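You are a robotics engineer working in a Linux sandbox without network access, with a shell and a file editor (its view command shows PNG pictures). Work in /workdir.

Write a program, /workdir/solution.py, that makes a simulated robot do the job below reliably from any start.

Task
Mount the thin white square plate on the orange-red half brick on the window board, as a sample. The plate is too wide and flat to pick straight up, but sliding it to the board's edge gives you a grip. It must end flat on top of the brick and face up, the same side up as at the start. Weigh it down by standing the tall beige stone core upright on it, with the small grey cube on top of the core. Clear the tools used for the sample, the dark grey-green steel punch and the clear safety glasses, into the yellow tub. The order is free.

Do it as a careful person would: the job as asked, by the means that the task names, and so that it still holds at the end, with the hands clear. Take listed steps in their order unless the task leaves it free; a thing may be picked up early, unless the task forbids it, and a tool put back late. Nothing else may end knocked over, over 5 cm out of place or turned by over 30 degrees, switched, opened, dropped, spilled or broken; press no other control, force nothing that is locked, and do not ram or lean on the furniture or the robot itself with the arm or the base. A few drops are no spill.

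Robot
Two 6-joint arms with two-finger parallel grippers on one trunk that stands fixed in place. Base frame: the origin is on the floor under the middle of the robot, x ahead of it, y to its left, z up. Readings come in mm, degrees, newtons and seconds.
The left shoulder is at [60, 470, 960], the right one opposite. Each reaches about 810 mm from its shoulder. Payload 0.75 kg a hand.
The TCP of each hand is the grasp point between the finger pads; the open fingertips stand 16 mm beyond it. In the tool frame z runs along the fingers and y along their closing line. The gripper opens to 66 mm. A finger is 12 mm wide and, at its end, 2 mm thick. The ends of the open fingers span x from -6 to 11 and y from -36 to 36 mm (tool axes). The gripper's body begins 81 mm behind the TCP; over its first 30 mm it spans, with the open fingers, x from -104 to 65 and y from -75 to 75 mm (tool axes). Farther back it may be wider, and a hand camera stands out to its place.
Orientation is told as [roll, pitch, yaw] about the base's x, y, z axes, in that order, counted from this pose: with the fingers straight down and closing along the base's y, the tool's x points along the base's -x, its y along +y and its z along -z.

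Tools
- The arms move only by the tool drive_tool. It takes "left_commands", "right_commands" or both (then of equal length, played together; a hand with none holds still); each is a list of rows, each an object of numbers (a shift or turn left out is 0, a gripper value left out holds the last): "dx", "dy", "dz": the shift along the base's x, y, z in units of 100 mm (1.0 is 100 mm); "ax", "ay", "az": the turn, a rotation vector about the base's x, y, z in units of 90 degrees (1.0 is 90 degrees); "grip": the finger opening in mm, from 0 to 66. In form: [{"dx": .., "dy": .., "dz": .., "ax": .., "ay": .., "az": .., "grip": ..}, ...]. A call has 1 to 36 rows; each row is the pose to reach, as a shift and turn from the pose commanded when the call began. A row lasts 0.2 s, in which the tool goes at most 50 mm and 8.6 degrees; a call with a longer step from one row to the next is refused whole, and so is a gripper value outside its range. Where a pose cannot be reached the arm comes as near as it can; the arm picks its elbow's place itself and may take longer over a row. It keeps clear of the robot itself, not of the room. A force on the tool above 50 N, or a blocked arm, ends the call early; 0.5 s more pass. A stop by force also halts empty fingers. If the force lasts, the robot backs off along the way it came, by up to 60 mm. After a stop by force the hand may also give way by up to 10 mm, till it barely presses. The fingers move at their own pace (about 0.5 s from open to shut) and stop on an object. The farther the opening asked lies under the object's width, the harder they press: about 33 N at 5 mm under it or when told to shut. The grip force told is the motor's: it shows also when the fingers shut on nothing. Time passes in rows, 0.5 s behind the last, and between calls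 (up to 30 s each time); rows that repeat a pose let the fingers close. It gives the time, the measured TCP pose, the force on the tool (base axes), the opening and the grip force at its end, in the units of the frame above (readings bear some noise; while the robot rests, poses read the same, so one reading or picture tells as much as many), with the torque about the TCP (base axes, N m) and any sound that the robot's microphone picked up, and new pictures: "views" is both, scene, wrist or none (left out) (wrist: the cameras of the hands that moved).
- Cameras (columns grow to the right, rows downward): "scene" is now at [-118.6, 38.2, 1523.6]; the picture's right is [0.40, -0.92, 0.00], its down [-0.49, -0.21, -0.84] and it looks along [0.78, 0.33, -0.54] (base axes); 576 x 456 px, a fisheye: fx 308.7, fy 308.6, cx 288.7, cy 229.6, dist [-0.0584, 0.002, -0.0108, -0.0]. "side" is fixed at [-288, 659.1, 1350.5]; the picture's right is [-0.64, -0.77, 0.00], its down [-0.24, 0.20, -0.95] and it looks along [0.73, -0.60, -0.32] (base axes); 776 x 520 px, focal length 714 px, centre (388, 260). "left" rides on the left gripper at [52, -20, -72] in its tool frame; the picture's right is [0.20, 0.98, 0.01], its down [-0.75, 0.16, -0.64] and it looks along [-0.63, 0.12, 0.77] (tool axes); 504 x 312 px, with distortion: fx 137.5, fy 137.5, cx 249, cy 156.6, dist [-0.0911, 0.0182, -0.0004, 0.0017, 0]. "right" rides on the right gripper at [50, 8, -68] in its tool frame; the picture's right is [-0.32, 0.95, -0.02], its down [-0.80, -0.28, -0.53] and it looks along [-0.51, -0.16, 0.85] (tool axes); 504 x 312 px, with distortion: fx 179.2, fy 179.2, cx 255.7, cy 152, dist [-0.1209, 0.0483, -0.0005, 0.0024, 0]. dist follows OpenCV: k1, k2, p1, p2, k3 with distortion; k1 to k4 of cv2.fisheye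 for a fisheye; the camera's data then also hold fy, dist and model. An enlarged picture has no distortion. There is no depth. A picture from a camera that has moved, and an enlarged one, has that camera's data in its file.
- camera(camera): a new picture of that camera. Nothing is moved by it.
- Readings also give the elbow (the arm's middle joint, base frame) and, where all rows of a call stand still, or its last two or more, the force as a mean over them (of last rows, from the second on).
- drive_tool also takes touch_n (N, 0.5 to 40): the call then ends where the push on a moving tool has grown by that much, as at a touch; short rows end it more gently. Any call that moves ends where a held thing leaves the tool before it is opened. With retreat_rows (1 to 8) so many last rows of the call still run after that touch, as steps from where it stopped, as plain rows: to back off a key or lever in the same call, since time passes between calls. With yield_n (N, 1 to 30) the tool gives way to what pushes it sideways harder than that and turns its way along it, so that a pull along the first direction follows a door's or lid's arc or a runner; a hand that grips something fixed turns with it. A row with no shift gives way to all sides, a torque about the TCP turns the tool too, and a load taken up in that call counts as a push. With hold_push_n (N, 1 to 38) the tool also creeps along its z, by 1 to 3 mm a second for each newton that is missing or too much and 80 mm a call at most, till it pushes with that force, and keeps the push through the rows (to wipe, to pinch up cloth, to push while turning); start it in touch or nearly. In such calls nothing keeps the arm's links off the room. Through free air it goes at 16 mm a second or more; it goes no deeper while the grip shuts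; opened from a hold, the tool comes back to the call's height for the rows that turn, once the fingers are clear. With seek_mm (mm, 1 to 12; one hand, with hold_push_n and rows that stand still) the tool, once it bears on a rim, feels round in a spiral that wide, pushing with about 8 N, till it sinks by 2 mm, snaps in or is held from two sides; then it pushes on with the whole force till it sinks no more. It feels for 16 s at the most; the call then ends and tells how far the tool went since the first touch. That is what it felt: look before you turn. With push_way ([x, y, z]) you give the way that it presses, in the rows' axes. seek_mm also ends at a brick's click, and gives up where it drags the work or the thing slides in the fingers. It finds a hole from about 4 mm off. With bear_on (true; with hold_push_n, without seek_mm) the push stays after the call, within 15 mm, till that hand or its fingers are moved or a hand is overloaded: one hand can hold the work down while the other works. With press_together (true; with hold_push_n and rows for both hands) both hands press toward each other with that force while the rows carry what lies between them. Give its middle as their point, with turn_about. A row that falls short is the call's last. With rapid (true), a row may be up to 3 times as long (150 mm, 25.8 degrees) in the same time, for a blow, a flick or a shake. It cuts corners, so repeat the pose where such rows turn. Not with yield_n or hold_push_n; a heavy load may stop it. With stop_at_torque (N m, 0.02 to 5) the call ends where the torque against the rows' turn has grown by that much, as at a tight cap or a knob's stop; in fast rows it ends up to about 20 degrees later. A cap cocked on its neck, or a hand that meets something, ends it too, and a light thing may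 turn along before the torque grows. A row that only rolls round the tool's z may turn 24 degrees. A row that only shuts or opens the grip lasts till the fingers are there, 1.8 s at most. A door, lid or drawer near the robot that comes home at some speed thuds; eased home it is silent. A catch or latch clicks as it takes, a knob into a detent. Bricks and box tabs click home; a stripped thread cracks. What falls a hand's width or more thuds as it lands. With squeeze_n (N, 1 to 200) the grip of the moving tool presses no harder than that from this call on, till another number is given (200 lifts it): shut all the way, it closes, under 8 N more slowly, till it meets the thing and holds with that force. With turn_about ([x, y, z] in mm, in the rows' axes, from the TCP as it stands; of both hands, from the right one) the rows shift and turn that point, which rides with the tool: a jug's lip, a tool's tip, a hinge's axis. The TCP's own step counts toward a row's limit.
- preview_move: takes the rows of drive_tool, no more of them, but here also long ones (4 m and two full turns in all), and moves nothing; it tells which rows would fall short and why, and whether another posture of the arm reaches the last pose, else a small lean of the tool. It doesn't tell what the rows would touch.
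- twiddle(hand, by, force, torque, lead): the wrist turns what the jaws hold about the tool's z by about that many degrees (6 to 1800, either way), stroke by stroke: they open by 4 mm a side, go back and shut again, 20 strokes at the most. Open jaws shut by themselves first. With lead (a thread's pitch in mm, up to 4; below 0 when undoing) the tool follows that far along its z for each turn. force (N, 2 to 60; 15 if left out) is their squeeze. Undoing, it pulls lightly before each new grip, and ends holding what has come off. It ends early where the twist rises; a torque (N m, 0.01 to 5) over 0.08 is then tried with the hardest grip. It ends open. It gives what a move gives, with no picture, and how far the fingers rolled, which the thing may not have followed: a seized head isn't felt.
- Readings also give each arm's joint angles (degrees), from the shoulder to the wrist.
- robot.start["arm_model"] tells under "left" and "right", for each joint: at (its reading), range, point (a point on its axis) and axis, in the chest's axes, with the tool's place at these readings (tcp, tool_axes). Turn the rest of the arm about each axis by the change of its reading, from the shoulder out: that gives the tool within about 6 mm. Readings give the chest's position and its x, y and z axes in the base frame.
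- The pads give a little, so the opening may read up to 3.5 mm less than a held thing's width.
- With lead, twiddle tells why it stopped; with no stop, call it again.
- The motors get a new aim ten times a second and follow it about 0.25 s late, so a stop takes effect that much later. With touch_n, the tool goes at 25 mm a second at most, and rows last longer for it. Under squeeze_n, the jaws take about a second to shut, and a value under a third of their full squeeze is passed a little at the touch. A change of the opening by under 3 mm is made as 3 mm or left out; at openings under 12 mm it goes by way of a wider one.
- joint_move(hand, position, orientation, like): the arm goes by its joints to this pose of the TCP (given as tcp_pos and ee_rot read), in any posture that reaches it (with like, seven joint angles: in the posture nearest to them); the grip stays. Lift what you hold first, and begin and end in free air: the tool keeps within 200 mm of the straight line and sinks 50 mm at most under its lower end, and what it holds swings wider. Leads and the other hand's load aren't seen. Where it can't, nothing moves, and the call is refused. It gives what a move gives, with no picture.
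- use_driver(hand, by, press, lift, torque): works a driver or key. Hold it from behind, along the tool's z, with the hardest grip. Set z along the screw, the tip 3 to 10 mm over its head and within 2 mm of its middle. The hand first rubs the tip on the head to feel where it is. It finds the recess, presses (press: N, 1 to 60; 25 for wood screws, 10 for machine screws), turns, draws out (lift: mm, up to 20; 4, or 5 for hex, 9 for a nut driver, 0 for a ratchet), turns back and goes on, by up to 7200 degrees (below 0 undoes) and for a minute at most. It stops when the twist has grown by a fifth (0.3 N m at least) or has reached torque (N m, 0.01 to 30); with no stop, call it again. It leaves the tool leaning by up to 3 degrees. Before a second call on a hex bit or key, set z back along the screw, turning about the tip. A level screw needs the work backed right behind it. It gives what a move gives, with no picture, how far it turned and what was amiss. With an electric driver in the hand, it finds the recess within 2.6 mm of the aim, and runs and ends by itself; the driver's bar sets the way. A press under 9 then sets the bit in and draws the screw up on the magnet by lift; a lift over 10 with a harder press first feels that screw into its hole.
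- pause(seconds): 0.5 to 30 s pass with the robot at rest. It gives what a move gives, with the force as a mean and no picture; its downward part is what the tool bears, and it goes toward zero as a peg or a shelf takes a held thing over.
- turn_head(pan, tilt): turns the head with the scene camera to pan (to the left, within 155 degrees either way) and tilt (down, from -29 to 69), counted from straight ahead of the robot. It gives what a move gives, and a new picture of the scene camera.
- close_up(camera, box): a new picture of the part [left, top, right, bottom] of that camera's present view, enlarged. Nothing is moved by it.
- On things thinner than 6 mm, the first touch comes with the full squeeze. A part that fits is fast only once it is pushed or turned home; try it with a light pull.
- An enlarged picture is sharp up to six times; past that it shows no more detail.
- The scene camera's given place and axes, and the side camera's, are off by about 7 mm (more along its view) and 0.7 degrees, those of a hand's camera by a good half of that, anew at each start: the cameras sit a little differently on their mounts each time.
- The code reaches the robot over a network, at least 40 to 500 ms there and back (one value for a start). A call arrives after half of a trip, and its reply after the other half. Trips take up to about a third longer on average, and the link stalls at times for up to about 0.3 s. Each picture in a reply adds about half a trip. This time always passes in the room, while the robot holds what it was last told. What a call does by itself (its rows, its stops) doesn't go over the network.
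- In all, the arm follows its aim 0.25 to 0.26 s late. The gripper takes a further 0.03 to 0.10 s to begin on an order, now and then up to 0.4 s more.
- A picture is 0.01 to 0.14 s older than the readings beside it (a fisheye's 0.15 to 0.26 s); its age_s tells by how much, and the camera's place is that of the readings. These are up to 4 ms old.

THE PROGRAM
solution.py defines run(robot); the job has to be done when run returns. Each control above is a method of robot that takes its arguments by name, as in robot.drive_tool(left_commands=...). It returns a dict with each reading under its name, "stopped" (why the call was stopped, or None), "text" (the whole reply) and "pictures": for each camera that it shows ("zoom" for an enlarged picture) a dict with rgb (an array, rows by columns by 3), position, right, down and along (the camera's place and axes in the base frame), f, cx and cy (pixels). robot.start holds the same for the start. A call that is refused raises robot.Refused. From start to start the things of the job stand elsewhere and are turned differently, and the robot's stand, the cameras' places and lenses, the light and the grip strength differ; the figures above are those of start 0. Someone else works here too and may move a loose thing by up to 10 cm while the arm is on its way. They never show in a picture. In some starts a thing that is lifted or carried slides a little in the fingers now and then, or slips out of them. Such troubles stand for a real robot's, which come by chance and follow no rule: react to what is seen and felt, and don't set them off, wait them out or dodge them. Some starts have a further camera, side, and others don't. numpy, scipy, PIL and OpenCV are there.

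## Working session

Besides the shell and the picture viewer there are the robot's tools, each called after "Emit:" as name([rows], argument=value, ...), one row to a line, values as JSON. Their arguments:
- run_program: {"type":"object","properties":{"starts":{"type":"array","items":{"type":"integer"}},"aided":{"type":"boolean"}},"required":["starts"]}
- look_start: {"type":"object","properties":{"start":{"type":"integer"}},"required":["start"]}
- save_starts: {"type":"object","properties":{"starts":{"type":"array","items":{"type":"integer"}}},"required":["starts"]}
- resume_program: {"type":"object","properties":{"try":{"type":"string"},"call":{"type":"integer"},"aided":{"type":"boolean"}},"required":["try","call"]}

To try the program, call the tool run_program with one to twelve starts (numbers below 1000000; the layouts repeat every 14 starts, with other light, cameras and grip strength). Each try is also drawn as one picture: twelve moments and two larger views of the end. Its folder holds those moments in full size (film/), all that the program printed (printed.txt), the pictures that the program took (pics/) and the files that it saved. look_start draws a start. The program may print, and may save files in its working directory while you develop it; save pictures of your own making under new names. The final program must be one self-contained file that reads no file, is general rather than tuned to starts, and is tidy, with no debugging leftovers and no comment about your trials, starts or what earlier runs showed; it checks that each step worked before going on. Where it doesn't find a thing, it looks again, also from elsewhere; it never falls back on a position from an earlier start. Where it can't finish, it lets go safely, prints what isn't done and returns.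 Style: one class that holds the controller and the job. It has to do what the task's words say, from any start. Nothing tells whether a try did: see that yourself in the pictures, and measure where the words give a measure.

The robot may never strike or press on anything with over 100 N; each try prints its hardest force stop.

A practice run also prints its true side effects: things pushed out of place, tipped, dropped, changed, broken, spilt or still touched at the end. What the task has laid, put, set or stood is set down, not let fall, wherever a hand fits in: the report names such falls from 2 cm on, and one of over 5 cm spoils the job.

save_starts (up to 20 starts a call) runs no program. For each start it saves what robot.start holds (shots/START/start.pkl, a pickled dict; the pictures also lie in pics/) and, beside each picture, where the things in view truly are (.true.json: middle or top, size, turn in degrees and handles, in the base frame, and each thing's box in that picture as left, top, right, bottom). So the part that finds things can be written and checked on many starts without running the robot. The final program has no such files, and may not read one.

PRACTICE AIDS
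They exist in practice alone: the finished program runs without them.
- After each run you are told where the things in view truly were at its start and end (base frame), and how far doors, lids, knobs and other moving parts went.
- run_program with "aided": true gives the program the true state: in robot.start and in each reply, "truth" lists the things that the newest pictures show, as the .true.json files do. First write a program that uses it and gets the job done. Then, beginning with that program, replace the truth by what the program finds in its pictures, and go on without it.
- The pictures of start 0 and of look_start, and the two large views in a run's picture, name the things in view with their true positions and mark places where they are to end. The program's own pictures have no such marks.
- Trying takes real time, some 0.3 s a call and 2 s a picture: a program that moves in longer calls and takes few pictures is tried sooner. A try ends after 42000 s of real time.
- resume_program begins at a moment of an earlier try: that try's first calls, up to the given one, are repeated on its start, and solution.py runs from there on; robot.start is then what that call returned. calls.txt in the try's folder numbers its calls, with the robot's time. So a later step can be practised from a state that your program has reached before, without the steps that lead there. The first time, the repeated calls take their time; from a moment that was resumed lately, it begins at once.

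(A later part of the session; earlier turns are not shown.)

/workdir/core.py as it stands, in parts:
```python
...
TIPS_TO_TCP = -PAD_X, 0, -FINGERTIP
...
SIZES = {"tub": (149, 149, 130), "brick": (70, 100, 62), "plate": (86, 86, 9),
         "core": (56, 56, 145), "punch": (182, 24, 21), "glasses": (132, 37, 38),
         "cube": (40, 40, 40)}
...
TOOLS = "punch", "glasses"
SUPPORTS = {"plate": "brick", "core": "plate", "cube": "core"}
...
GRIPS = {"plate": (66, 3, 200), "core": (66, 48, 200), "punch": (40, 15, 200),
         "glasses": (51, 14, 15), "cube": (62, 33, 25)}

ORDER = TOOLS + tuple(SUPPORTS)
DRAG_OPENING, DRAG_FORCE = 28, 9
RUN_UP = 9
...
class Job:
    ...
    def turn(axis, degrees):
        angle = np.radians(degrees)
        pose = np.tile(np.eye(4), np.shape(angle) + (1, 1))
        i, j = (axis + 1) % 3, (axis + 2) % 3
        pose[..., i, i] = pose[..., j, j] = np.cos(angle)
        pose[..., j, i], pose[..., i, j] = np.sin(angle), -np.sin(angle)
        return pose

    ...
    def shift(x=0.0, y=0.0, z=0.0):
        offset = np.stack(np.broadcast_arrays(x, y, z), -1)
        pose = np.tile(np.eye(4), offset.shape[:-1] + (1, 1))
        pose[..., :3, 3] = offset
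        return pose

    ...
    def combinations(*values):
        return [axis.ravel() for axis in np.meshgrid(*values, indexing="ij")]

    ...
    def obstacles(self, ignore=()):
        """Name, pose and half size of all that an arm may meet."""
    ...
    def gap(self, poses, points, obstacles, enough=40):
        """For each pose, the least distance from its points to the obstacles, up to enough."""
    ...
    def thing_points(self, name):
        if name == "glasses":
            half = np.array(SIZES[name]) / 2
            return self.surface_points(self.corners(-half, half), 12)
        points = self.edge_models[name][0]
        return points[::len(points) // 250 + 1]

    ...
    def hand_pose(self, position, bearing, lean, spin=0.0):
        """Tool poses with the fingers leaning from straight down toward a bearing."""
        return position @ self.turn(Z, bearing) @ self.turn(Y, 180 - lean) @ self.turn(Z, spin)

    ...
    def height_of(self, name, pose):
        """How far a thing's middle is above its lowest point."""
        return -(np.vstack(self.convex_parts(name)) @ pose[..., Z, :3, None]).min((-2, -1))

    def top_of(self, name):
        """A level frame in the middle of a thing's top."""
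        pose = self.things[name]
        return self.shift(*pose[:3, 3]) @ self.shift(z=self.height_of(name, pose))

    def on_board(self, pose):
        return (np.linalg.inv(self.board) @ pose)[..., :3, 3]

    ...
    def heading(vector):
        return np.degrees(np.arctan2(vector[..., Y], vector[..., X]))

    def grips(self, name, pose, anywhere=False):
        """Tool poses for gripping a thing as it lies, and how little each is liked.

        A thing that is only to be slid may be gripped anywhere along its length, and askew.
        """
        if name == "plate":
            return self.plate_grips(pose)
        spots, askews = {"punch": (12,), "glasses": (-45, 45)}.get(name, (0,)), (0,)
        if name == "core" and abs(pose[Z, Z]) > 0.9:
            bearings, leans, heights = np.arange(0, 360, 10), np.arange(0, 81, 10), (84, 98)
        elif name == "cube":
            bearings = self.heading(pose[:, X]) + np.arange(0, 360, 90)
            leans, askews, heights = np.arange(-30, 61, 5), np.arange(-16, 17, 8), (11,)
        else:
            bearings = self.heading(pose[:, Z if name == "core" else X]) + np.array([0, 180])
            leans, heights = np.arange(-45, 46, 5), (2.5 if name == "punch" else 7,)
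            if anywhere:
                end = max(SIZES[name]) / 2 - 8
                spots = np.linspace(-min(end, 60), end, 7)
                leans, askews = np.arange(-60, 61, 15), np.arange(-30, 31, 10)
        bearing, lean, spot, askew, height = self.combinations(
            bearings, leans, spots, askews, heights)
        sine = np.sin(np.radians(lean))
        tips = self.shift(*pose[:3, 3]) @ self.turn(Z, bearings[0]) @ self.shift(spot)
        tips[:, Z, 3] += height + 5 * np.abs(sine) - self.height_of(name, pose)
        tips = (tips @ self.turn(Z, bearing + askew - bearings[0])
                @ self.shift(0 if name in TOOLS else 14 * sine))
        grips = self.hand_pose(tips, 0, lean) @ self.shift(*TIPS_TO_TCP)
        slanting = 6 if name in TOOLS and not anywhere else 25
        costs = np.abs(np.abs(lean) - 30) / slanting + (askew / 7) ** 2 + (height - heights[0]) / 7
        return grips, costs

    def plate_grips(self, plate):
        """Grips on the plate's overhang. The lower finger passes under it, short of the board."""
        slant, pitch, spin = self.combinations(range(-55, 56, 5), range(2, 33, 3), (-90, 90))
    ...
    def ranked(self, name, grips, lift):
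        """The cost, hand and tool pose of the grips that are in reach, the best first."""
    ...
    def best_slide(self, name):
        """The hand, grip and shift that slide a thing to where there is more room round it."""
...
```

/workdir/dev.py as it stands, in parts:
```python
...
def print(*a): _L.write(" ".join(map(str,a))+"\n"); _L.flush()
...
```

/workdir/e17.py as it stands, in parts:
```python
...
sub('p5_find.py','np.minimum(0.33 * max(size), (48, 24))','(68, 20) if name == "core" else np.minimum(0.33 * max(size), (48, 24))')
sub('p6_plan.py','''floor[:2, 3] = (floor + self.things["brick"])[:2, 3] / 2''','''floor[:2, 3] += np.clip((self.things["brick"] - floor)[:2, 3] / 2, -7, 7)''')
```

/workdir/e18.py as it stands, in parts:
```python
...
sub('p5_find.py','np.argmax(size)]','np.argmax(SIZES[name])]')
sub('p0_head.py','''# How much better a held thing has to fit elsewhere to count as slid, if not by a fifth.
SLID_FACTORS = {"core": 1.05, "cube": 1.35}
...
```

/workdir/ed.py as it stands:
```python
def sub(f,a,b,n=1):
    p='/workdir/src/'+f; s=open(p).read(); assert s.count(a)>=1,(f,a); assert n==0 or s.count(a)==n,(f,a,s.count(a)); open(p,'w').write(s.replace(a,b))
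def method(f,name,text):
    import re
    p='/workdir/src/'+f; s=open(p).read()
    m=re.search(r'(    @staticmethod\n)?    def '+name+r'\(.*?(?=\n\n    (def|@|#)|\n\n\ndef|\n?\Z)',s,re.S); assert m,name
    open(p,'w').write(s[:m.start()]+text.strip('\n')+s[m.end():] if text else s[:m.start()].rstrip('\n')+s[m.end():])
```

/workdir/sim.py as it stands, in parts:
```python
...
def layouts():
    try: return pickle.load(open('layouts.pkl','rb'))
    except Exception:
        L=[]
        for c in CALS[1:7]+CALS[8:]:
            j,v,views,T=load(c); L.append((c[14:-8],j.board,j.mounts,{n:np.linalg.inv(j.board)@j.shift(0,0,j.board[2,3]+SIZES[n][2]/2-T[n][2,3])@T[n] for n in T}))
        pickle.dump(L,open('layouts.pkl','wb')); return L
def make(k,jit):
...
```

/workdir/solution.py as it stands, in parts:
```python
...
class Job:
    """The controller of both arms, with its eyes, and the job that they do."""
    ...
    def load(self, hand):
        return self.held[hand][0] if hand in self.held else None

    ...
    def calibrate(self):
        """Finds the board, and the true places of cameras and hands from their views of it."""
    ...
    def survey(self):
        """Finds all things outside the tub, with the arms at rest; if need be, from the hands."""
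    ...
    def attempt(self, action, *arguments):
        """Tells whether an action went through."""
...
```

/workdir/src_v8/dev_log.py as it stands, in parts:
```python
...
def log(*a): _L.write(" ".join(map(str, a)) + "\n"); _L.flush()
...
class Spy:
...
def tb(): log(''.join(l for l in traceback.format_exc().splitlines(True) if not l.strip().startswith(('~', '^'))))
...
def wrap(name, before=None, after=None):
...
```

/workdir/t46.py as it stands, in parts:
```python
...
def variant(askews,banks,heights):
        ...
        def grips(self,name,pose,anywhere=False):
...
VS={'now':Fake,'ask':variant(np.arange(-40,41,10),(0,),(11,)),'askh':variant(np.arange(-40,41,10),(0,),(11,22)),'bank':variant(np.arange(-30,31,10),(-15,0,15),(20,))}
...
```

```bash
cd /workdir && cat > t47.py <<'E'
exec(open('t46.py').read().split("st=pickle")[0])
VS['bank2']=variant(np.arange(-20,21,10),(-20,-10,0,10,20),(22,))
VS['bank3']=variant(np.arange(-30,31,10),(-16,-8,0,8,16),(22,))
res={k:[] for k in VS}; n=0; direct=0
for k in range(int(sys.argv[1]),int(sys.argv[2])):
    tag,j=make(k,1); rng=j.rng
    for t in TOOLS: del j.things[t]
    j.things['plate']=j.top_of('brick')@j.shift(z=4.5); j.things['core']=j.top_of('plate')@j.shift(z=72.5)
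    for _ in range(999):
        p=j.board@j.shift(rng.uniform(40,225),rng.uniform(170,760),20)@j.turn(Z,rng.uniform(0,90))
        g=j.gap(p[None],j.thing_points('cube'),j.obstacles(('board','cube')))[0]
        if 12<g<40: break
    j.things['cube']=p; n+=1
    if j.ranked('cube',j.grips('cube',p),40): direct+=1; continue
    line='%d %s tub %s brick %s'%(k,j.on_board(p)[:2].round(),j.on_board(j.things['tub'])[:2].round(),j.on_board(j.things['brick'])[:2].round())
    for name,V in VS.items():
        j.__class__=V
        try: h,g,sh=j.best_slide('cube'); res[name].append(1); line+=' | %s %s'%(name,why(j,h,g,62,('board','cube')).split()[1])
        except j.Setback: res[name].append(0); line+=' | %s -(%d)'%(name,len(j.ranked('cube',j.grips('cube',p,True),0)))
    print(line)
print(n,direct,{k:sum(v) for k,v in res.items()})
E
time python t47.py 0 160
```

```text
14 [201. 263.] tub [151. 647.] brick [ 46. 209.] | now -(0) | ask 6 | askh 3 | bank 9 | bank2 10 | bank3 10
21 [185. 280.] tub [160. 711.] brick [101. 206.] | now -(0) | ask 9 | askh 9 | bank 9 | bank2 5 | bank3 8
46 [161. 701.] tub [157. 693.] brick [ 38. 240.] | now -(0) | ask -(0) | askh -(0) | bank -(0) | bank2 -(0) | bank3 -(0)
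47 [207. 757.] tub [159. 655.] brick [ 50. 216.] | now -(0) | ask -(0) | askh -(0) | bank -(0) | bank2 -(0) | bank3 -(0)
52 [190. 258.] tub [167. 698.] brick [ 86. 221.] | now -(0) | ask -(0) | askh 2 | bank 3 | bank2 4 | bank3 3
58 [126. 191.] tub [159. 653.] brick [ 51. 221.] | now -(0) | ask -(0) | askh -(0) | bank -(0) | bank2 -(0) | bank3 -(2)
71 [149. 255.] tub [167. 680.] brick [ 74. 238.] | now -(0) | ask -(0) | askh -(0) | bank -(0) | bank2 5 | bank3 -(0)
75 [195. 231.] tub [159. 678.] brick [ 41. 208.] | now -(0) | ask 7 | askh 3 | bank 9 | bank2 7 | bank3 11
77 [191. 259.] tub [134. 722.] brick [ 49. 204.] | now 7 | ask 0 | askh 12 | bank 11 | bank2 10 | bank3 5
85 [208. 589.] tub [166. 699.] brick [ 82. 218.] | now -(0) | ask 8 | askh 6 | bank 6 | bank2 6 | bank3 6
91 [150. 641.] tub [159. 652.] brick [ 51. 216.] | now -(0) | ask -(0) | askh -(0) | bank -(0) | bank2 -(0) | bank3 -(0)
101 [195. 592.] tub [148. 703.] brick [ 38. 245.] | now -(0) | ask 3 | askh 2 | bank 5 | bank2 7 | bank3 6
105 [150. 677.] tub [157. 687.] brick [ 33. 204.] | now -(0) | ask -(0) | askh -(0) | bank -(0) | bank2 -(0) | bank3 -(0)
111 [143. 240.] tub [162. 687.] brick [ 58. 231.] | now -(0) | ask -(0) | askh -(0) | bank -(0) | bank2 1 | bank3 -(0)
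113 [192. 751.] tub [150. 657.] brick [ 51. 223.] | now -(0) | ask -(0) | askh -(0) | bank -(0) | bank2 -(0) | bank3 -(0)
122 [150. 697.] tub [161. 693.] brick [ 57. 236.] | now -(0) | ask -(0) | askh -(0) | bank -(0) | bank2 -(0) | bank3 -(0)
126 [153. 215.] tub [166. 673.] brick [ 61. 231.] | now -(0) | ask 1 | askh 4 | bank -(0) | bank2 1 | bank3 -(3)
127 [142. 199.] tub [157. 693.] brick [ 48. 197.] | now -(0) | ask -(0) | askh -(0) | bank 2 | bank2 3 | bank3 2
131 [171. 178.] tub [162. 713.] brick [ 89. 197.] | now -(0) | ask -(0) | askh -(0) | bank -(0) | bank2 -(0) | bank3 -(0)
132 [214. 616.] tub [140. 708.] brick [ 47. 195.] | now -(0) | ask -(0) | askh 4 | bank 6 | bank2 5 | bank3 6
140 [192. 206.] tub [169. 699.] brick [ 83. 206.] | now -(0) | ask -(0) | askh -(0) | bank 2 | bank2 3 | bank3 4
141 [118. 194.] tub [150. 681.] brick [ 40. 212.] | now -(0) | ask -(0) | askh -(0) | bank -(0) | bank2 -(0) | bank3 -(1)
146 [128. 753.] tub [161. 653.] brick [ 48. 217.] | now -(0) | ask -(0) | askh -(0) | bank -(3) | bank2 -(4) | bank3 -(4)
160 137 {'now': 1, 'ask': 7, 'askh': 9, 'bank': 10, 'bank2': 13, 'bank3': 10}
real	1m0.593s
user	1m0.060s
sys	0m0.644s
```

```bash
cd /workdir && cat > t48.py <<'E'
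exec(open('t46.py').read().split("st=pickle")[0])
VS={'now':Fake,'askh':VS['askh'],'bank2':variant(np.arange(-20,21,10),(-20,-10,0,10,20),(22,)),'bank4':variant(np.arange(-30,31,10),(-20,-10,0,10,20),(22,))}
res={k:[] for k in VS}; n=0; direct=0
if sys.argv[1]=='0':
  for tag,b,m,T in layouts(): print(tag,{n:tuple(T[n][:2,3].round().astype(int).tolist()) for n in T})
for k in range(int(sys.argv[1]),int(sys.argv[2])):
    tag,j=make(k,1); rng=j.rng
    who=('cube','tub','brick')[k%3]
    if who=='cube':
        for t in TOOLS: del j.things[t]
        j.things['plate']=j.top_of('brick')@j.shift(z=4.5); j.things['core']=j.top_of('plate')@j.shift(z=72.5)
    for _ in range(999):
        p=j.shift(*(j.turn(Z,rng.uniform(0,360))[:2,0]*rng.uniform(25,100)))@j.things[who]@j.turn(Z,rng.uniform(-20,20))
        g=j.gap(p[None],j.thing_points(who),j.obstacles(('board',who)))[0]
        if g>10 and j.on_board(p)[0]>40: break
    j.things[who]=p; n+=1
    for t in TOOLS: j.things.pop(t,None)
    j.things['plate']=j.top_of('brick')@j.shift(z=4.5); j.things['core']=j.top_of('plate')@j.shift(z=72.5); p=j.things['cube']
    if j.ranked('cube',j.grips('cube',p),40): direct+=1; continue
    line='%d %s %s tub %s brick %s'%(k,who,j.on_board(p)[:2].round(),j.on_board(j.things['tub'])[:2].round(),j.on_board(j.things['brick'])[:2].round())
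    for name,V in VS.items():
        j.__class__=V
        try: h,g,sh=j.best_slide('cube'); res[name].append(1); line+=' | %s %s'%(name,why(j,h,g,62,('board','cube')).split()[1])
        except j.Setback: res[name].append(0); line+=' | %s -(%d)'%(name,len(j.ranked('cube',j.grips('cube',p,True),0)))
    print(line)
print(n,direct,{k:sum(v) for k,v in res.items()})
E
export OMP_NUM_THREADS=1; python t48.py 0 420 > v/a1.txt & python t48.py 420 840 > v/a2.txt; wait; cat v/a1.txt v/a2.txt
```

```text
3 {'tub': (136, 718), 'brick': (41, 199), 'plate': (70, 339), 'core': (195, 215), 'punch': (107, 534), 'glasses': (51, 492), 'cube': (222, 449)}
14 {'tub': (161, 695), 'brick': (49, 233), 'plate': (192, 331), 'core': (219, 208), 'punch': (97, 498), 'glasses': (29, 440), 'cube': (181, 558)}
15 {'tub': (150, 696), 'brick': (37, 247), 'plate': (37, 375), 'core': (156, 284), 'punch': (78, 543), 'glasses': (22, 555), 'cube': (187, 438)}
16 {'tub': (158, 655), 'brick': (48, 218), 'plate': (161, 320), 'core': (156, 209), 'punch': (85, 488), 'glasses': (35, 553), 'cube': (216, 429)}
18 {'tub': (166, 663), 'brick': (50, 214), 'plate': (116, 340), 'core': (167, 244), 'punch': (120, 499), 'glasses': (45, 552), 'cube': (214, 526)}
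19 {'tub': (165, 672), 'brick': (72, 232), 'plate': (161, 344), 'core': (161, 225), 'punch': (105, 505), 'glasses': (41, 502), 'cube': (183, 440)}
21 {'tub': (162, 683), 'brick': (43, 207), 'plate': (179, 337), 'core': (182, 246), 'punch': (107, 500), 'glasses': (38, 464), 'cube': (222, 487)}
25 {'tub': (131, 700), 'brick': (53, 240), 'plate': (182, 312), 'core': (213, 218), 'punch': (114, 472), 'glasses': (23, 542), 'cube': (197, 425)}
20 {'tub': (175, 692), 'brick': (83, 215), 'plate': (109, 345), 'core': (214, 260), 'punch': (128, 514), 'glasses': (43, 503), 'cube': (223, 412)}
22 {'tub': (152, 681), 'brick': (42, 208), 'plate': (103, 326), 'core': (128, 192), 'punch': (106, 501), 'glasses': (15, 628), 'cube': (232, 399)}
26 {'tub': (161, 712), 'brick': (98, 203), 'plate': (178, 326), 'core': (215, 191), 'punch': (104, 500), 'glasses': (40, 446), 'cube': (172, 553)}
39 cube [214. 581.] tub [159. 681.] brick [ 43. 209.] | now 2 | askh 6 | bank2 6 | bank4 6
103 tub [212. 528.] tub [144. 690.] brick [ 45. 214.] | now -(0) | askh 5 | bank2 10 | bank4 10
133 tub [180. 556.] tub [128. 665.] brick [ 56. 226.] | now -(0) | askh 19 | bank2 16 | bank4 16
224 brick [206. 520.] tub [167. 662.] brick [ 71. 128.] | now -(0) | askh 18 | bank2 14 | bank4 14
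241 tub [178. 544.] tub [141. 637.] brick [ 97. 203.] | now 3 | askh 4 | bank2 2 | bank4 2
309 cube [211. 582.] tub [160. 703.] brick [ 46. 239.] | now -(0) | askh 4 | bank2 5 | bank4 5
345 cube [200. 550.] tub [166. 661.] brick [ 50. 213.] | now -(0) | askh 9 | bank2 8 | bank4 8
389 brick [213. 526.] tub [166. 663.] brick [ 50. 155.] | now -(0) | askh 4 | bank2 7 | bank4 7
420 412 {'now': 2, 'askh': 8, 'bank2': 8, 'bank4': 8}
446 brick [214. 493.] tub [163. 683.] brick [ 79. 301.] | now -(0) | askh 15 | bank2 5 | bank4 5
532 tub [210. 521.] tub [165. 622.] brick [ 50. 214.] | now -(0) | askh 4 | bank2 4 | bank4 4
587 brick [214. 526.] tub [167. 666.] brick [ 61. 128.] | now -(0) | askh 11 | bank2 9 | bank4 9
600 cube [184. 565.] tub [161. 673.] brick [ 43. 212.] | now 1 | askh 5 | bank2 10 | bank4 10
617 brick [183. 555.] tub [168. 689.] brick [115. 183.] | now -(0) | askh 9 | bank2 14 | bank4 14
686 brick [218. 535.] tub [166. 663.] brick [ 70. 231.] | now -(0) | askh 4 | bank2 2 | bank4 2
719 brick [215. 538.] tub [162. 660.] brick [ 67. 223.] | now -(0) | askh 4 | bank2 7 | bank4 7
730 tub [214. 526.] tub [147. 619.] brick [ 47. 217.] | now 2 | askh 4 | bank2 4 | bank4 4
796 tub [215. 519.] tub [151. 620.] brick [ 49. 218.] | now -(0) | askh 4 | bank2 8 | bank4 4
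829 tub [220. 526.] tub [146. 631.] brick [ 57. 222.] | now -(0) | askh 2 | bank2 3 | bank4 3
420 410 {'now': 2, 'askh': 10, 'bank2': 10, 'bank4': 10}
```

```bash
cd /workdir && cmp solution.py solution_033.py && echo same && cat build.sh full.py x4.py x5.py ed.py src/dev_log.py
```

```text
same
#!/bin/sh
# build.sh           -> final solution.py ; build.sh extra.py... -> dev build
cd /workdir; cat src/p[0-9]_*.py > core.py
if [ $# -gt 0 ]; then cat core.py src/dev_log.py "$@" > solution.py; else cp core.py solution.py; fi
python -m py_compile solution.py
def run(robot):
    try:
        JOB[0] = j = Job(Spy(robot)); j.run()
    except Exception: tb(); raise
    log('END', j.robot.n, j.reading['t'], time.process_time())
_put = Job.put; DONE = set()
def put(j, hand, target):
    n = j.held[hand][0]; rng = np.random.default_rng(int(j.board[0, 3] * 100))
    if n in DONE or n == 'cube': return _put(j, hand, target)
    DONE.add(n)
    _, pose = j.best_place(hand, *j.held[hand], target, j.goal(hand), least=-2)
    path = np.vstack(j.route(hand, j.postures(hand, j.shift(z=j.lift_for(target)) @ pose, j.goal(hand), n)))
    j.follow(hand, path[:max(2, int(len(path) * (rng.uniform(0.1, 0.5) if n == 'plate' else 0.25)))], 24)
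    if n == 'core':
        t = j.tool(hand); c = j.shift(*t[:3, 3])
        j.glide(hand, c @ j.turn(Z, j.heading(j.board[:, X])) @ j.turn(X, -24) @ j.turn(Z, -j.heading(j.board[:, X])) @ np.linalg.inv(c) @ t)
    log('!! TEST DROP', n, j.on_board(j.tool(hand) @ j.held[hand][1]))
    j.set_fingers(hand, 66)
    if n == 'plate': j.glide(hand, j.tool(hand) @ j.shift(z=-40))
    else: j.glide(hand, j.tool(hand) @ j.shift(z=-70))
    raise j.Setback('test drop')
Job.put = put
MOST_TRIES = 7
def run(robot):
    try:
        JOB[0] = j = Job(Spy(robot)); j.run()
    except Exception: tb(); raise
    log('END', j.robot.n, j.reading['t'], time.process_time())
def run(robot):
    try:
        j=resumed(robot,'/workdir/v/st70104.pkl'); h='right'
        j.goals={x:j.read_joints(x) for x in SIDES}; j.aims['left']=j.read_pose('left'); j.reset_aim('left')
        j.slack[h]=np.full(6,0.5); j.aims[h]=j.aim_for(h,j.goal(h)); j.reset_aim(h)
        j.attempt(j.put,h,'plate')
        for x in list(j.held): j.recover(x)
        j.work(); print([n for n in ORDER if not j.is_done(n)])
    except Exception: tb(); raise
def sub(f,a,b,n=1):
    p='/workdir/src/'+f; s=open(p).read(); assert s.count(a)>=1,(f,a); assert n==0 or s.count(a)==n,(f,a,s.count(a)); open(p,'w').write(s.replace(a,b))
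def method(f,name,text):
    import re
    p='/workdir/src/'+f; s=open(p).read()
    m=re.search(r'(    @staticmethod\n)?    def '+name+r'\(.*?(?=\n\n    (def|@|#)|\n\n\ndef|\n?\Z)',s,re.S); assert m,name
    open(p,'w').write(s[:m.start()]+text.strip('\n')+s[m.end():] if text else s[:m.start()].rstrip('\n')+s[m.end():])

# ======== dev only
import pickle, time, traceback
np.set_printoptions(precision=1, suppress=True, linewidth=170)
_L = open("log.txt", "w")
def log(*a): _L.write(" ".join(map(str, a)) + "\n"); _L.flush()
TRUTH = {}; JOB = [None]
class Spy:
    def __init__(s, robot): s.r = robot; s.start = robot.start; s.Refused = robot.Refused; s.n = 0; s.note(robot.start)
    def note(s, r):
        for t in r.get('truth') or []:
            n = t['name'].split()[-1]; old = TRUTH.get(n); TRUTH[n] = t
            if old and n != 'casement' and 'centre' in t and np.linalg.norm(np.subtract(t['centre'], old['centre'])) > 2 and n not in [h[0] for h in JOB[0].held.values()]:
                log('  ~ truth', s.n, n, 'moved', np.subtract(t['centre'], old['centre']).round(), 'tilt', t.get('tilt'))
    def __getattr__(s, k):
        f = getattr(s.r, k)
        def g(**kw):
            r = f(**kw); s.n += 1; s.note(r)

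            extra = [l for l in r['text'].split('\n') if l and not l.startswith(('left_', 'right_', 't:', 'chest', 'head pan')) and 'joints allow' not in l and 'stops so far' not in l]
            if k in ('drive_tool',) and extra: log('  #', s.n, ' | '.join(extra)[:300])
            return r
        return g
_follow = Job.follow
def follow(self, hand, path, pace):
    q0 = self.joints(hand)
    _follow(self, hand, path, pace)
    q = self.joints(hand); T = self.tool_pose(hand, path[-1]); d, r = self.difference(T, self.tool(hand))
    log(f"   {self.robot.n} t{self.reading['t']:.0f} {hand[0]}{'' if pace > 20 else '*'} to", (np.linalg.inv(self.board) @ T)[:3, 3], 'err', d, 'rot %.1f' % np.linalg.norm(r), 'q', q.round().astype(int), 'F', np.round(self.reading[hand + '_contact_force']).astype(int), 'w', self.opening(hand))
Job.follow = follow
STATE = ('mounts', 'mount_errors', 'joint_errors', 'base_errors', 'hands', 'cleared', 'aims', 'lags', 'trim', 'goals', 'slack', 'last_grip', 'nudges', 'dropped', 'tries', 'known_places', 'last_seen', 'board', 'board_colours', 'things', 'held')
def state(j):
    d = {k: getattr(j, k) for k in STATE}; d['head_picture'] = j.head_picture; d['reading'] = {k: v for k, v in j.reading.items() if k != 'pictures'}; return d
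def slim(v): return {k: x for k, x in v.items() if k != 'edges'}
def tb(): log(''.join(l for l in traceback.format_exc().splitlines(True) if not l.strip().startswith(('~', '^'))))
NPIC = [0]
def draw(j, v, things, col=(0, 255, 0), out=None):
    if out is None: out = v['rgb'][:, :, ::-1].copy(); out[~v['seen']] = out[~v['seen']] * 0.7
    for n, p in things.items():
        for u in j.project(v, j.outline(n, p, v)[0]): cv2.circle(out, (int(u[0] * 8), int(u[1] * 8)), 5, col, -1, cv2.LINE_AA, 3)
    return out
def snap(j, tag, views, things):
    ims = [draw(j, v, things) for v in views]; h = max(i.shape[0] for i in ims)
    cv2.imwrite(f'd{j.robot.n:03d}_{tag}.jpg', np.hstack([np.pad(i, ((0, h - i.shape[0]), (0, 0), (0, 0))) for i in ims]))
def dump(j, tag, *more): pickle.dump(({k: v for k, v in state(j).items() if k != 'head_picture'}, dict(TRUTH)) + more, open(f'd{j.robot.n:03d}_{tag}.pkl', 'wb'))
def where(j, n, p):
    t = TRUTH.get(n); s = f"{n[:3]}{j.on_board(p).round().astype(int)}"
    return s + (f"e{(p[:3, 3] - t['centre']).round().astype(int)}" if t else '')
def wrap(name, before=None, after=None):
    f = getattr(Job, name)
    def g(self, *a, **k):
        try: before and before(self, *a)
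        except Exception: tb()
        try: r = f(self, *a, **k)
        except Job.Setback as e:
            if not hasattr(e, 'seen'): e.seen = 1; log('!! SETBACK in', name, e)
            raise
        try: after and after(self, r, *a)
        except Exception: tb()
        return r
    setattr(Job, name, g)
LAST = {}
wrap('scene_view', after=lambda j, r, *a: LAST.update(scene=r))
wrap('locate', after=lambda j, r, n, *a: LAST.update({n: r[0]}))
wrap('survey', after=lambda j, r: (log(f"SURVEY {j.robot.n} cpu{time.process_time():.0f}", *[where(j, n, p) + '%.2f' % LAST[n] for n, p in j.things.items()]), snap(j, 'survey', [LAST['scene']], j.things), dump(j, 'survey', [slim(LAST['scene'])])))
def scs(j, n, p, views): return ' '.join('%s:%.2f' % (e[0]['camera'][0], j.confirm(n, p, [e])[0]) for e in j.evidence_near(n, p, views))
def _lb(j, n, views):
    dump(j, 're_' + n, [slim(v) for v in views])
    if n in j.things: log(' look', where(j, n, j.things[n]), scs(j, n, j.things[n], views))
def _la(j, r, n, views):
    snap(j, 're_' + n, views, j.things)
    if n in j.things: log('    ->', where(j, n, j.things[n]))
wrap('look_again', _lb, _la)
def _b(j, h, views): LAST['ih'] = j.held[h][1]; dump(j, 'held', [slim(v) for v in views])
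def _a(j, r, h, views):
    n, ih = j.held[h]; p = j.tool(h) @ ih; log(' refit', where(j, n, p), 'moved', *j.difference(LAST['ih'], ih), scs(j, n, p, views), 'tilt', TRUTH.get(n, {}).get('tilt')); snap(j, 'held', views, {n: p})
wrap('refit_load', _b, _a)
def desc(j, p): return 'b%.0f l%.0f' % (j.heading(p[:3, 2]), np.degrees(np.arccos(np.clip(-p[2, 2], -1, 1))))
wrap('best_slide', after=lambda j, r, n: log('SLIDE', n, r[2]))
wrap('take_hold', before=lambda j, n, h, g: log('PICK', n, h, desc(j, g)))
wrap('put', before=lambda j, h, *a: log('PUT', j.held[h][0], *a))
wrap('drag_plate', before=lambda j, way, *a: log('DRAG', np.ravel(way)))
wrap('push_plate', before=lambda j, way, *a: log('PUSH', np.ravel(way)))
wrap('set_fingers', after=lambda j, r, h, o, **k: log(f"   {j.robot.n} fingers {o} -> {j.opening(h)} force {j.reading[h + '_grip_force']}"))
wrap('calibrate', after=lambda j, r: (log('CAL', j.robot.n, j.board[:3, 3], j.hands, j.joint_errors), pickle.dump(state(j), open('state.pkl', 'wb'))))
def resumed(robot, path):
    st = pickle.load(open(path, 'rb'))
    if isinstance(st, tuple): st = {**pickle.load(open(path.rsplit('/', 1)[0] + '/state.pkl', 'rb')), **st[0]}
    j = Job.__new__(Job); j.tries = 0; j.last_seen = {}; j.known_places = {}; j.dropped = {}; j.__dict__.update(st); j.robot = Spy(robot); j.edge_models = {n: j.edge_model(n) for n in SIZES}; JOB[0] = j
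    j.reading = j.robot.pause(seconds=0.5)
    return j
wrap('feel', before=lambda j, h, p, *a: log(' FEEL', desc(j, p), j.on_board(p)), after=lambda j, r, h, p, *a: log('  felt at', (j.tool(h) - p)[:3, 3]))
wrap('advance', before=lambda j, n: log('ADVANCE', n, 'cpu%.0f' % time.process_time()))
def _hb(j, n, views, *a):
    if not a: dump(j, 'last_' + n, [slim(v) for v in views]); snap(j, 'last_' + n, views, {n: j.things[n]}); log(' last', n, scs(j, n, j.things[n], views))
wrap('has_moved', _hb, after=lambda j, r, n, *a: r and log('  HAS MOVED', where(j, n, j.things[n])))
```

```bash
cd /workdir && cp -r src src_v9
grep -n "def combinations" -A6 src/p1_geom.py; grep -n "def hand_pose" -A8 src/p1_geom.py
cat > e19.py <<'E'
from ed import *
method('p6_plan.py','grips','''
    def grips(self, name, pose, anywhere=False):
        """Tool poses for gripping a thing as it lies, and how little each is liked.

        A thing that is only to be slid may be gripped anywhere along its length, askew and banked.
        """
        if name == "plate":
            return self.plate_grips(pose)
        spots, askews, banks = {"punch": (12,), "glasses": (-45, 45)}.get(name, (0,)), (0,), (0,)
        if name == "core" and abs(pose[Z, Z]) > 0.9:
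            bearings, leans, heights = np.arange(0, 360, 10), np.arange(0, 81, 10), (84, 98)
        elif name == "cube":
            bearings = self.heading(pose[:, X]) + np.arange(0, 360, 90)
            leans, askews, heights = np.arange(-30, 61, 5), np.arange(-16, 17, 8), (11,)
            if anywhere:
                leans, askews, banks, heights = *SLIDING_ANGLES, (11, 20)
        else:
            bearings = self.heading(pose[:, Z if name == "core" else X]) + np.array([0, 180])
            leans, heights = np.arange(-45, 46, 5), (2.5 if name == "punch" else 7,)
            if anywhere:
                end = max(SIZES[name]) / 2 - 8
                leans, askews, banks, spots = *SLIDING_ANGLES, np.linspace(-min(end, 60), end, 7)
        bearing, lean, spot, askew, bank, height = self.combinations(
            bearings, leans, spots, askews, banks, heights)
        sine, dip = np.sin(np.radians(lean)), GRIPS[name][0] / 2 * np.sin(np.radians(bank))
        tips = self.shift(*pose[:3, 3]) @ self.turn(Z, bearings[0]) @ self.shift(spot)
        tips[:, Z, 3] += height + 5 * np.abs(sine) + np.abs(dip) - self.height_of(name, pose)
        tips = (tips @ self.turn(Z, bearing + askew - bearings[0])
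                @ self.shift(0 if name in TOOLS else 14 * sine) @ self.turn(X, bank))
        grips = self.hand_pose(tips, 0, lean) @ self.shift(*TIPS_TO_TCP)
        slanting = 6 if name in TOOLS and not anywhere else 25
        costs = np.abs(np.abs(lean) - 30) / slanting + (height - heights[0]) / 7
        return grips, costs + (askew / 7) ** 2 + (bank / 4) ** 2
''')
sub('p0_head.py','''ORDER = TOOLS + tuple(SUPPORTS)''','''ORDER = TOOLS + tuple(SUPPORTS)''')
sub('p0_head.py','''         "glasses": (51, 14, 15), "cube": (62, 33, 25)}
''','''         "glasses": (51, 14, 15), "cube": (62, 33, 25)}
# How the hand may lean, stand askew and bank when it grips a thing only to slide it.
SLIDING_ANGLES = np.arange(-60, 61, 15), np.arange(-30, 31, 10), np.arange(-20, 21, 10)
''')
E
PYTHONPATH=/workdir python e19.py && cat src/p[0-9]_*.py > core.py && sed -i "s/^VS\['bank2'\].*//; s/^VS\['bank3'\].*/VS={'now':Fake}/" t47.py && sed -i "s/^VS={'now':Fake,'askh.*/VS={'now':Fake}/; s/^if sys.argv\[1\]=='0'/if 0/" t48.py && export OMP_NUM_THREADS=1 && (python t47.py 0 160 > v/a1.txt & python t48.py 0 840 > v/a2.txt; wait; cat v/a1.txt v/a2.txt | cut -c1-90; python t46.py | head -1)
```

```text
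30:    def combinations(*values):
31-        return [axis.ravel() for axis in np.meshgrid(*values, indexing="ij")]
32-
33-    @staticmethod
34-    def corners(low, high):
35-        return np.array(list(itertools.product(*zip(low, high))), float)
36-
14 [201. 263.] tub [151. 647.] brick [ 46. 209.] | now 10
21 [185. 280.] tub [160. 711.] brick [101. 206.] | now 7
46 [161. 701.] tub [157. 693.] brick [ 38. 240.] | now -(0)
47 [207. 757.] tub [159. 655.] brick [ 50. 216.] | now -(0)
52 [190. 258.] tub [167. 698.] brick [ 86. 221.] | now 5
58 [126. 191.] tub [159. 653.] brick [ 51. 221.] | now -(0)
71 [149. 255.] tub [167. 680.] brick [ 74. 238.] | now 5
75 [195. 231.] tub [159. 678.] brick [ 41. 208.] | now 16
77 [191. 259.] tub [134. 722.] brick [ 49. 204.] | now 9
85 [208. 589.] tub [166. 699.] brick [ 82. 218.] | now 6
91 [150. 641.] tub [159. 652.] brick [ 51. 216.] | now -(0)
101 [195. 592.] tub [148. 703.] brick [ 38. 245.] | now 7
105 [150. 677.] tub [157. 687.] brick [ 33. 204.] | now -(0)
111 [143. 240.] tub [162. 687.] brick [ 58. 231.] | now 1
113 [192. 751.] tub [150. 657.] brick [ 51. 223.] | now -(0)
122 [150. 697.] tub [161. 693.] brick [ 57. 236.] | now -(0)
126 [153. 215.] tub [166. 673.] brick [ 61. 231.] | now 1
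127 [142. 199.] tub [157. 693.] brick [ 48. 197.] | now 7
131 [171. 178.] tub [162. 713.] brick [ 89. 197.] | now -(0)
132 [214. 616.] tub [140. 708.] brick [ 47. 195.] | now 5
140 [192. 206.] tub [169. 699.] brick [ 83. 206.] | now 3
141 [118. 194.] tub [150. 681.] brick [ 40. 212.] | now -(1)
146 [128. 753.] tub [161. 653.] brick [ 48. 217.] | now -(13)
160 137 {'now': 13}
39 cube [214. 581.] tub [159. 681.] brick [ 43. 209.] | now 6
103 tub [212. 528.] tub [144. 690.] brick [ 45. 214.] | now 10
133 tub [180. 556.] tub [128. 665.] brick [ 56. 226.] | now 16
224 brick [206. 520.] tub [167. 662.] brick [ 71. 128.] | now 14
241 tub [178. 544.] tub [141. 637.] brick [ 97. 203.] | now 4
309 cube [211. 582.] tub [160. 703.] brick [ 46. 239.] | now 6
345 cube [200. 550.] tub [166. 661.] brick [ 50. 213.] | now 8
389 brick [213. 526.] tub [166. 663.] brick [ 50. 155.] | now 8
446 brick [214. 493.] tub [163. 683.] brick [ 79. 301.] | now 15
532 tub [210. 521.] tub [165. 622.] brick [ 50. 214.] | now 6
587 brick [214. 526.] tub [167. 666.] brick [ 61. 128.] | now 9
600 cube [184. 565.] tub [161. 673.] brick [ 43. 212.] | now 7
617 brick [183. 555.] tub [168. 689.] brick [115. 183.] | now 26
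686 brick [218. 535.] tub [166. 663.] brick [ 70. 231.] | now 3
719 brick [215. 538.] tub [162. 660.] brick [ 67. 223.] | now 7
730 tub [214. 526.] tub [147. 619.] brick [ 47. 217.] | now 2
796 tub [215. 519.] tub [151. 620.] brick [ 49. 218.] | now 2
829 tub [220. 526.] tub [146. 631.] brick [ 57. 222.] | now 1
840 822 {'now': 18}
now left b32/l60 [-69. -79.] k-tub 3 lee29  1.7861275672912598
```

```bash
cd /workdir && cat > x6.py <<'E'
_grips = Job.grips; WANT = [None]
def grips(j, name, pose, anywhere=False):
    g, c = _grips(j, name, pose, anywhere)
    if anywhere and WANT[0]:
        bank = np.abs(np.degrees(np.arcsin(g[:, 2, 1]))); ask = np.abs((j.heading(g[:, :, 1]) - j.heading(pose[:, 0]) + 45) % 90 - 45)
        c = c + 20 * np.abs(bank - WANT[0][0]) + 20 * np.abs(ask - WANT[0][1])
    return g, c
Job.grips = grips
wrap('take_hold', before=lambda j, n, h, g: log('BANK %.0f ASKEW %.0f' % (np.degrees(np.arcsin(g[2, 1])), (j.heading(g[:, 1]) - j.heading(j.things[n][:, 0]) + 45) % 90 - 45)))
def run(robot):
    try:
        JOB[0] = j = Job(Spy(robot))
        if np.allclose(robot.start['left_tcp_pos'], pickle.load(open('/workdir/shots/70200/start.pkl', 'rb'))['left_tcp_pos'], atol=1): return j.run()
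        j.calibrate()
        for k, (n, b, a) in enumerate([('glasses', 20, 10), ('punch', 10, 20), ('punch', 20, 10), ('cube', 10, 20), ('cube', 0, 30), ('cube', 20, 10), ('cube', 20, 20), ('cube', 10, 30)]):
            j.attempt(j.survey); WANT[0] = b, a; j.tries = 3 + k % 3
            if n in j.things: j.attempt(j.slide, n)
        j.survey()
    except Exception: tb(); raise
E
./build.sh x6.py; cat sh.sh
```

```text
#!/bin/sh
# short log
grep -h '^PICK\|^PUT\|^DRAG\|^PUSH\|^SLIDE\|^!!\|~ truth\|HAS MOVED\|^END\|Error\|Traceback' /workdir/runs/$1/log.txt | cut -c1-${2:-90} | sed 's/  */ /g; s/\. / /g' | tr '\n' ';'; echo
```

Emit:
run_program(starts=[70200,70203,70204,70208], aided=true)

```text
start 70200: the program ran to its end; ended at 763 s after 333 calls; force stops 0; side effects: none; picture: runs/035_start70200/film.png
truly, at the start (base frame, mm): safety glasses middle [393.0, 236.0, 892.0], turned 96.0 degrees; rinsing tub middle [518.0, 343.0, 938.0], turned -98.0 degrees; masonry punch middle [466.0, 181.0, 883.0], turned -71.0 degrees; blank face plate middle [457.0, 22.0, 877.0], turned 90.0 degrees; half brick middle [387.0, -102.0, 904.0], turned -87.0 degrees; stone core middle [505.0, -76.0, 945.0], turned 25.0 degrees; cement mortar cube middle [561.0, 205.0, 893.0], turned -90.0 degrees; long batten middle [272.0, -1017.0, 985.0], turned -92.0 degrees; yellow card middle [402.0, 485.0, 874.0], its own corners [[378.0, 513.0, 873.0], [376.0, 458.0, 873.0], [426.0, 457.0, 873.0], [428.0, 512.0, 873.0]], 100% lying open
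truly, at the end (base frame, mm): safety glasses middle [486.0, 335.0, 943.0], turned 98.0 degrees; rinsing tub middle [515.0, 347.0, 938.0], turned -98.0 degrees; masonry punch middle [517.0, 342.0, 946.0], turned -68.0 degrees; blank face plate middle [388.0, -102.0, 939.0], turned 64.0 degrees; half brick middle [387.0, -102.0, 904.0], turned -87.0 degrees; stone core middle [384.0, -100.0, 1016.0], turned -23.0 degrees; cement mortar cube middle [379.0, -91.0, 1109.0], turned -156.0 degrees; yellow card middle [402.0, 485.0, 874.0], its own corners [[378.0, 513.0, 873.0], [376.0, 458.0, 873.0], [426.0, 457.0, 873.0], [428.0, 512.0, 873.0]], 100% lying open; laser level power button middle [427.0, 636.0, 915.0], slid to -0.0 (shut 0.0, open 3.0); laser level middle [492.0, 617.0, 993.0], turned -106.0 degrees
truly, parts that move: laser level head turns from 0 (shut) to 360 (open) degrees: 0 at the start, 0 to 0 on the way, 0 at the end; laser level power button slides from 0 (shut) to 3 (open) mm: -0 at the start, -0 to -0 on the way, -0 at the end; front window left casement turns from 0 (shut) to 75 (open) degrees: 0 at the start, 0 to 0 on the way, 0 at the end; front window right casement turns from 0 (shut) to 75 (open) degrees: 0 at the start, 0 to 0 on the way, 0 at the end
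The job is done.

start 70203: the program ran to its end; ended at 591 s after 258 calls; force stops 0; side effects: none; picture: runs/035_start70203/film.png
truly, at the start (base frame, mm): safety glasses middle [343.0, 227.0, 892.0], turned 74.0 degrees; rinsing tub middle [472.0, 443.0, 938.0], turned -93.0 degrees; masonry punch middle [413.0, 261.0, 883.0], turned -90.0 degrees; blank face plate middle [481.0, 97.0, 878.0], turned 76.0 degrees; half brick middle [342.0, -30.0, 904.0], turned -2.0 degrees; stone core middle [482.0, 6.0, 945.0], turned 104.0 degrees; cement mortar cube middle [528.0, 245.0, 893.0], turned 173.0 degrees; scrap of red barrier tape middle [434.0, -128.0, 879.0], its own corners [[353.0, -120.0, 873.0], [364.0, -170.0, 877.0], [513.0, -138.0, 875.0], [504.0, -89.0, 873.0]], 81% lying open
truly, at the end (base frame, mm): safety glasses middle [355.0, 140.0, 892.0], turned 76.0 degrees; rinsing tub middle [472.0, 443.0, 938.0], turned -93.0 degrees; masonry punch middle [355.0, 340.0, 883.0], turned -82.0 degrees; blank face plate middle [481.0, 97.0, 878.0], turned 76.0 degrees; half brick middle [342.0, -30.0, 904.0], turned -2.0 degrees; stone core middle [482.0, 6.0, 945.0], turned 104.0 degrees; cement mortar cube middle [476.0, 259.0, 893.0], turned 166.0 degrees; yellow card middle [363.0, 559.0, 874.0], its own corners [[339.0, 588.0, 873.0], [337.0, 533.0, 873.0], [387.0, 531.0, 873.0], [389.0, 586.0, 873.0]], 100% lying open; laser level head middle [458.0, 690.0, 1028.0], turned to 0.0 degrees (shut 0.0, open 360.0); laser level middle [453.0, 691.0, 994.0], turned -106.0 degrees
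truly, parts that move: laser level head turns from 0 (shut) to 360 (open) degrees: 0 at the start, 0 to 0 on the way, 0 at the end; laser level power button slides from 0 (shut) to 3 (open) mm: -0 at the start, -0 to -0 on the way, -0 at the end; front window right casement turns from 0 (shut) to 75 (open) degrees: 0 at the start, 0 to 0 on the way, 0 at the end

start 70204: the program ran to its end; ended at 669 s after 239 calls; force stops 0; side effects: none; picture: runs/035_start70204/film.png
truly, at the start (base frame, mm): safety glasses middle [312.0, 450.0, 877.0], turned 97.0 degrees; rinsing tub middle [451.0, 496.0, 923.0], turned -92.0 degrees; masonry punch middle [395.0, 318.0, 868.0], turned -68.0 degrees; blank face plate middle [383.0, 144.0, 862.0], turned -90.0 degrees; half brick middle [315.0, 29.0, 889.0], turned -3.0 degrees; stone core middle [401.0, 9.0, 930.0], turned 16.0 degrees; cement mortar cube middle [516.0, 210.0, 878.0], turned -92.0 degrees; long batten middle [182.0, -881.0, 971.0], turned -93.0 degrees; front window right casement middle [618.0, 141.0, 1440.0], turned to 0.0 degrees (shut 0.0, open 75.0)
truly, at the end (base frame, mm): safety glasses middle [330.0, 300.0, 877.0], turned 106.0 degrees; rinsing tub middle [451.0, 496.0, 923.0], turned -92.0 degrees; masonry punch middle [411.0, 354.0, 868.0], turned -35.0 degrees; blank face plate middle [383.0, 144.0, 862.0], turned -90.0 degrees; half brick middle [315.0, 29.0, 889.0], turned -3.0 degrees; stone core middle [401.0, 9.0, 930.0], turned 16.0 degrees; cement mortar cube middle [439.0, 263.0, 878.0], turned -152.0 degrees; yellow card middle [346.0, 618.0, 859.0], its own corners [[322.0, 647.0, 858.0], [319.0, 592.0, 858.0], [369.0, 590.0, 858.0], [372.0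, 645.0, 858.0]], 100% lying open; laser level middle [439.0, 749.0, 978.0], turned -107.0 degrees
truly, parts that move: front window right casement turns from 0 (shut) to 75 (open) degrees: 0 at the start, 0 to 0 on the way, 0 at the end; laser level head turns from 0 (shut) to 360 (open) degrees: 0 at the start, 0 to 0 on the way, 0 at the end; laser level power button slides from 0 (shut) to 3 (open) mm: -0 at the start, -0 to -0 on the way, -0 at the end; front window left casement turns from 0 (shut) to 75 (open) degrees: 0 at the start, 0 to 0 on the way, 0 at the end

start 70208: the program ran to its end; ended at 611 s after 263 calls; force stops 0; side effects: none; picture: runs/035_start70208/film.png
truly, at the start (base frame, mm): safety glasses middle [364.0, 93.0, 881.0], turned 96.0 degrees; rinsing tub middle [507.0, 348.0, 927.0], turned -109.0 degrees; masonry punch middle [432.0, 142.0, 873.0], turned -81.0 degrees; blank face plate middle [492.0, -38.0, 867.0], turned -10.0 degrees; half brick middle [401.0, -154.0, 893.0], turned 75.0 degrees; stone core middle [517.0, -176.0, 935.0], turned 109.0 degrees; cement mortar cube middle [505.0, 189.0, 882.0], turned 150.0 degrees; scrap of red barrier tape middle [434.0, -249.0, 868.0], its own corners [[355.0, -236.0, 862.0], [363.0, -287.0, 866.0], [514.0, -262.0, 864.0], [506.0, -213.0, 862.0]], 81% lying open
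truly, at the end (base frame, mm): safety glasses middle [357.0, 42.0, 881.0], turned 97.0 degrees; rinsing tub middle [507.0, 348.0, 927.0], turned -109.0 degrees; masonry punch middle [408.0, 161.0, 873.0], turned -62.0 degrees; blank face plate middle [492.0, -38.0, 867.0], turned -10.0 degrees; half brick middle [401.0, -154.0, 893.0], turned 75.0 degrees; stone core middle [517.0, -176.0, 935.0], turned 109.0 degrees; cement mortar cube middle [491.0, 174.0, 882.0], turned 145.0 degrees; yellow card middle [398.0, 442.0, 863.0], its own corners [[376.0, 471.0, 862.0], [371.0, 416.0, 862.0], [421.0, 412.0, 862.0], [425.0, 467.0, 862.0]], 100% lying open; laser level middle [495.0, 569.0, 983.0], turned -109.0 degrees; scrap of red barrier tape middle [434.0, -249.0, 868.0], its own corners [[355.0, -236.0, 862.0], [363.0, -287.0, 866.0], [514.0, -262.0, 864.0], [506.0, -213.0, 862.0]], 81% lying open
truly, parts that move: laser level head turns from 0 (shut) to 360 (open) degrees: 0 at the start, 0 to 0 on the way, 0 at the end; laser level power button slides from 0 (shut) to 3 (open) mm: -0 at the start, -0 to -0 on the way, -0 at the end; front window right casement turns from 0 (shut) to 75 (open) degrees: 0 at the start, 0 to 0 on the way, 0 at the end; front window left casement turns from 0 (shut) to 75 (open) degrees: 0 at the start, 0 to 0 on the way, 0 at the end
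```

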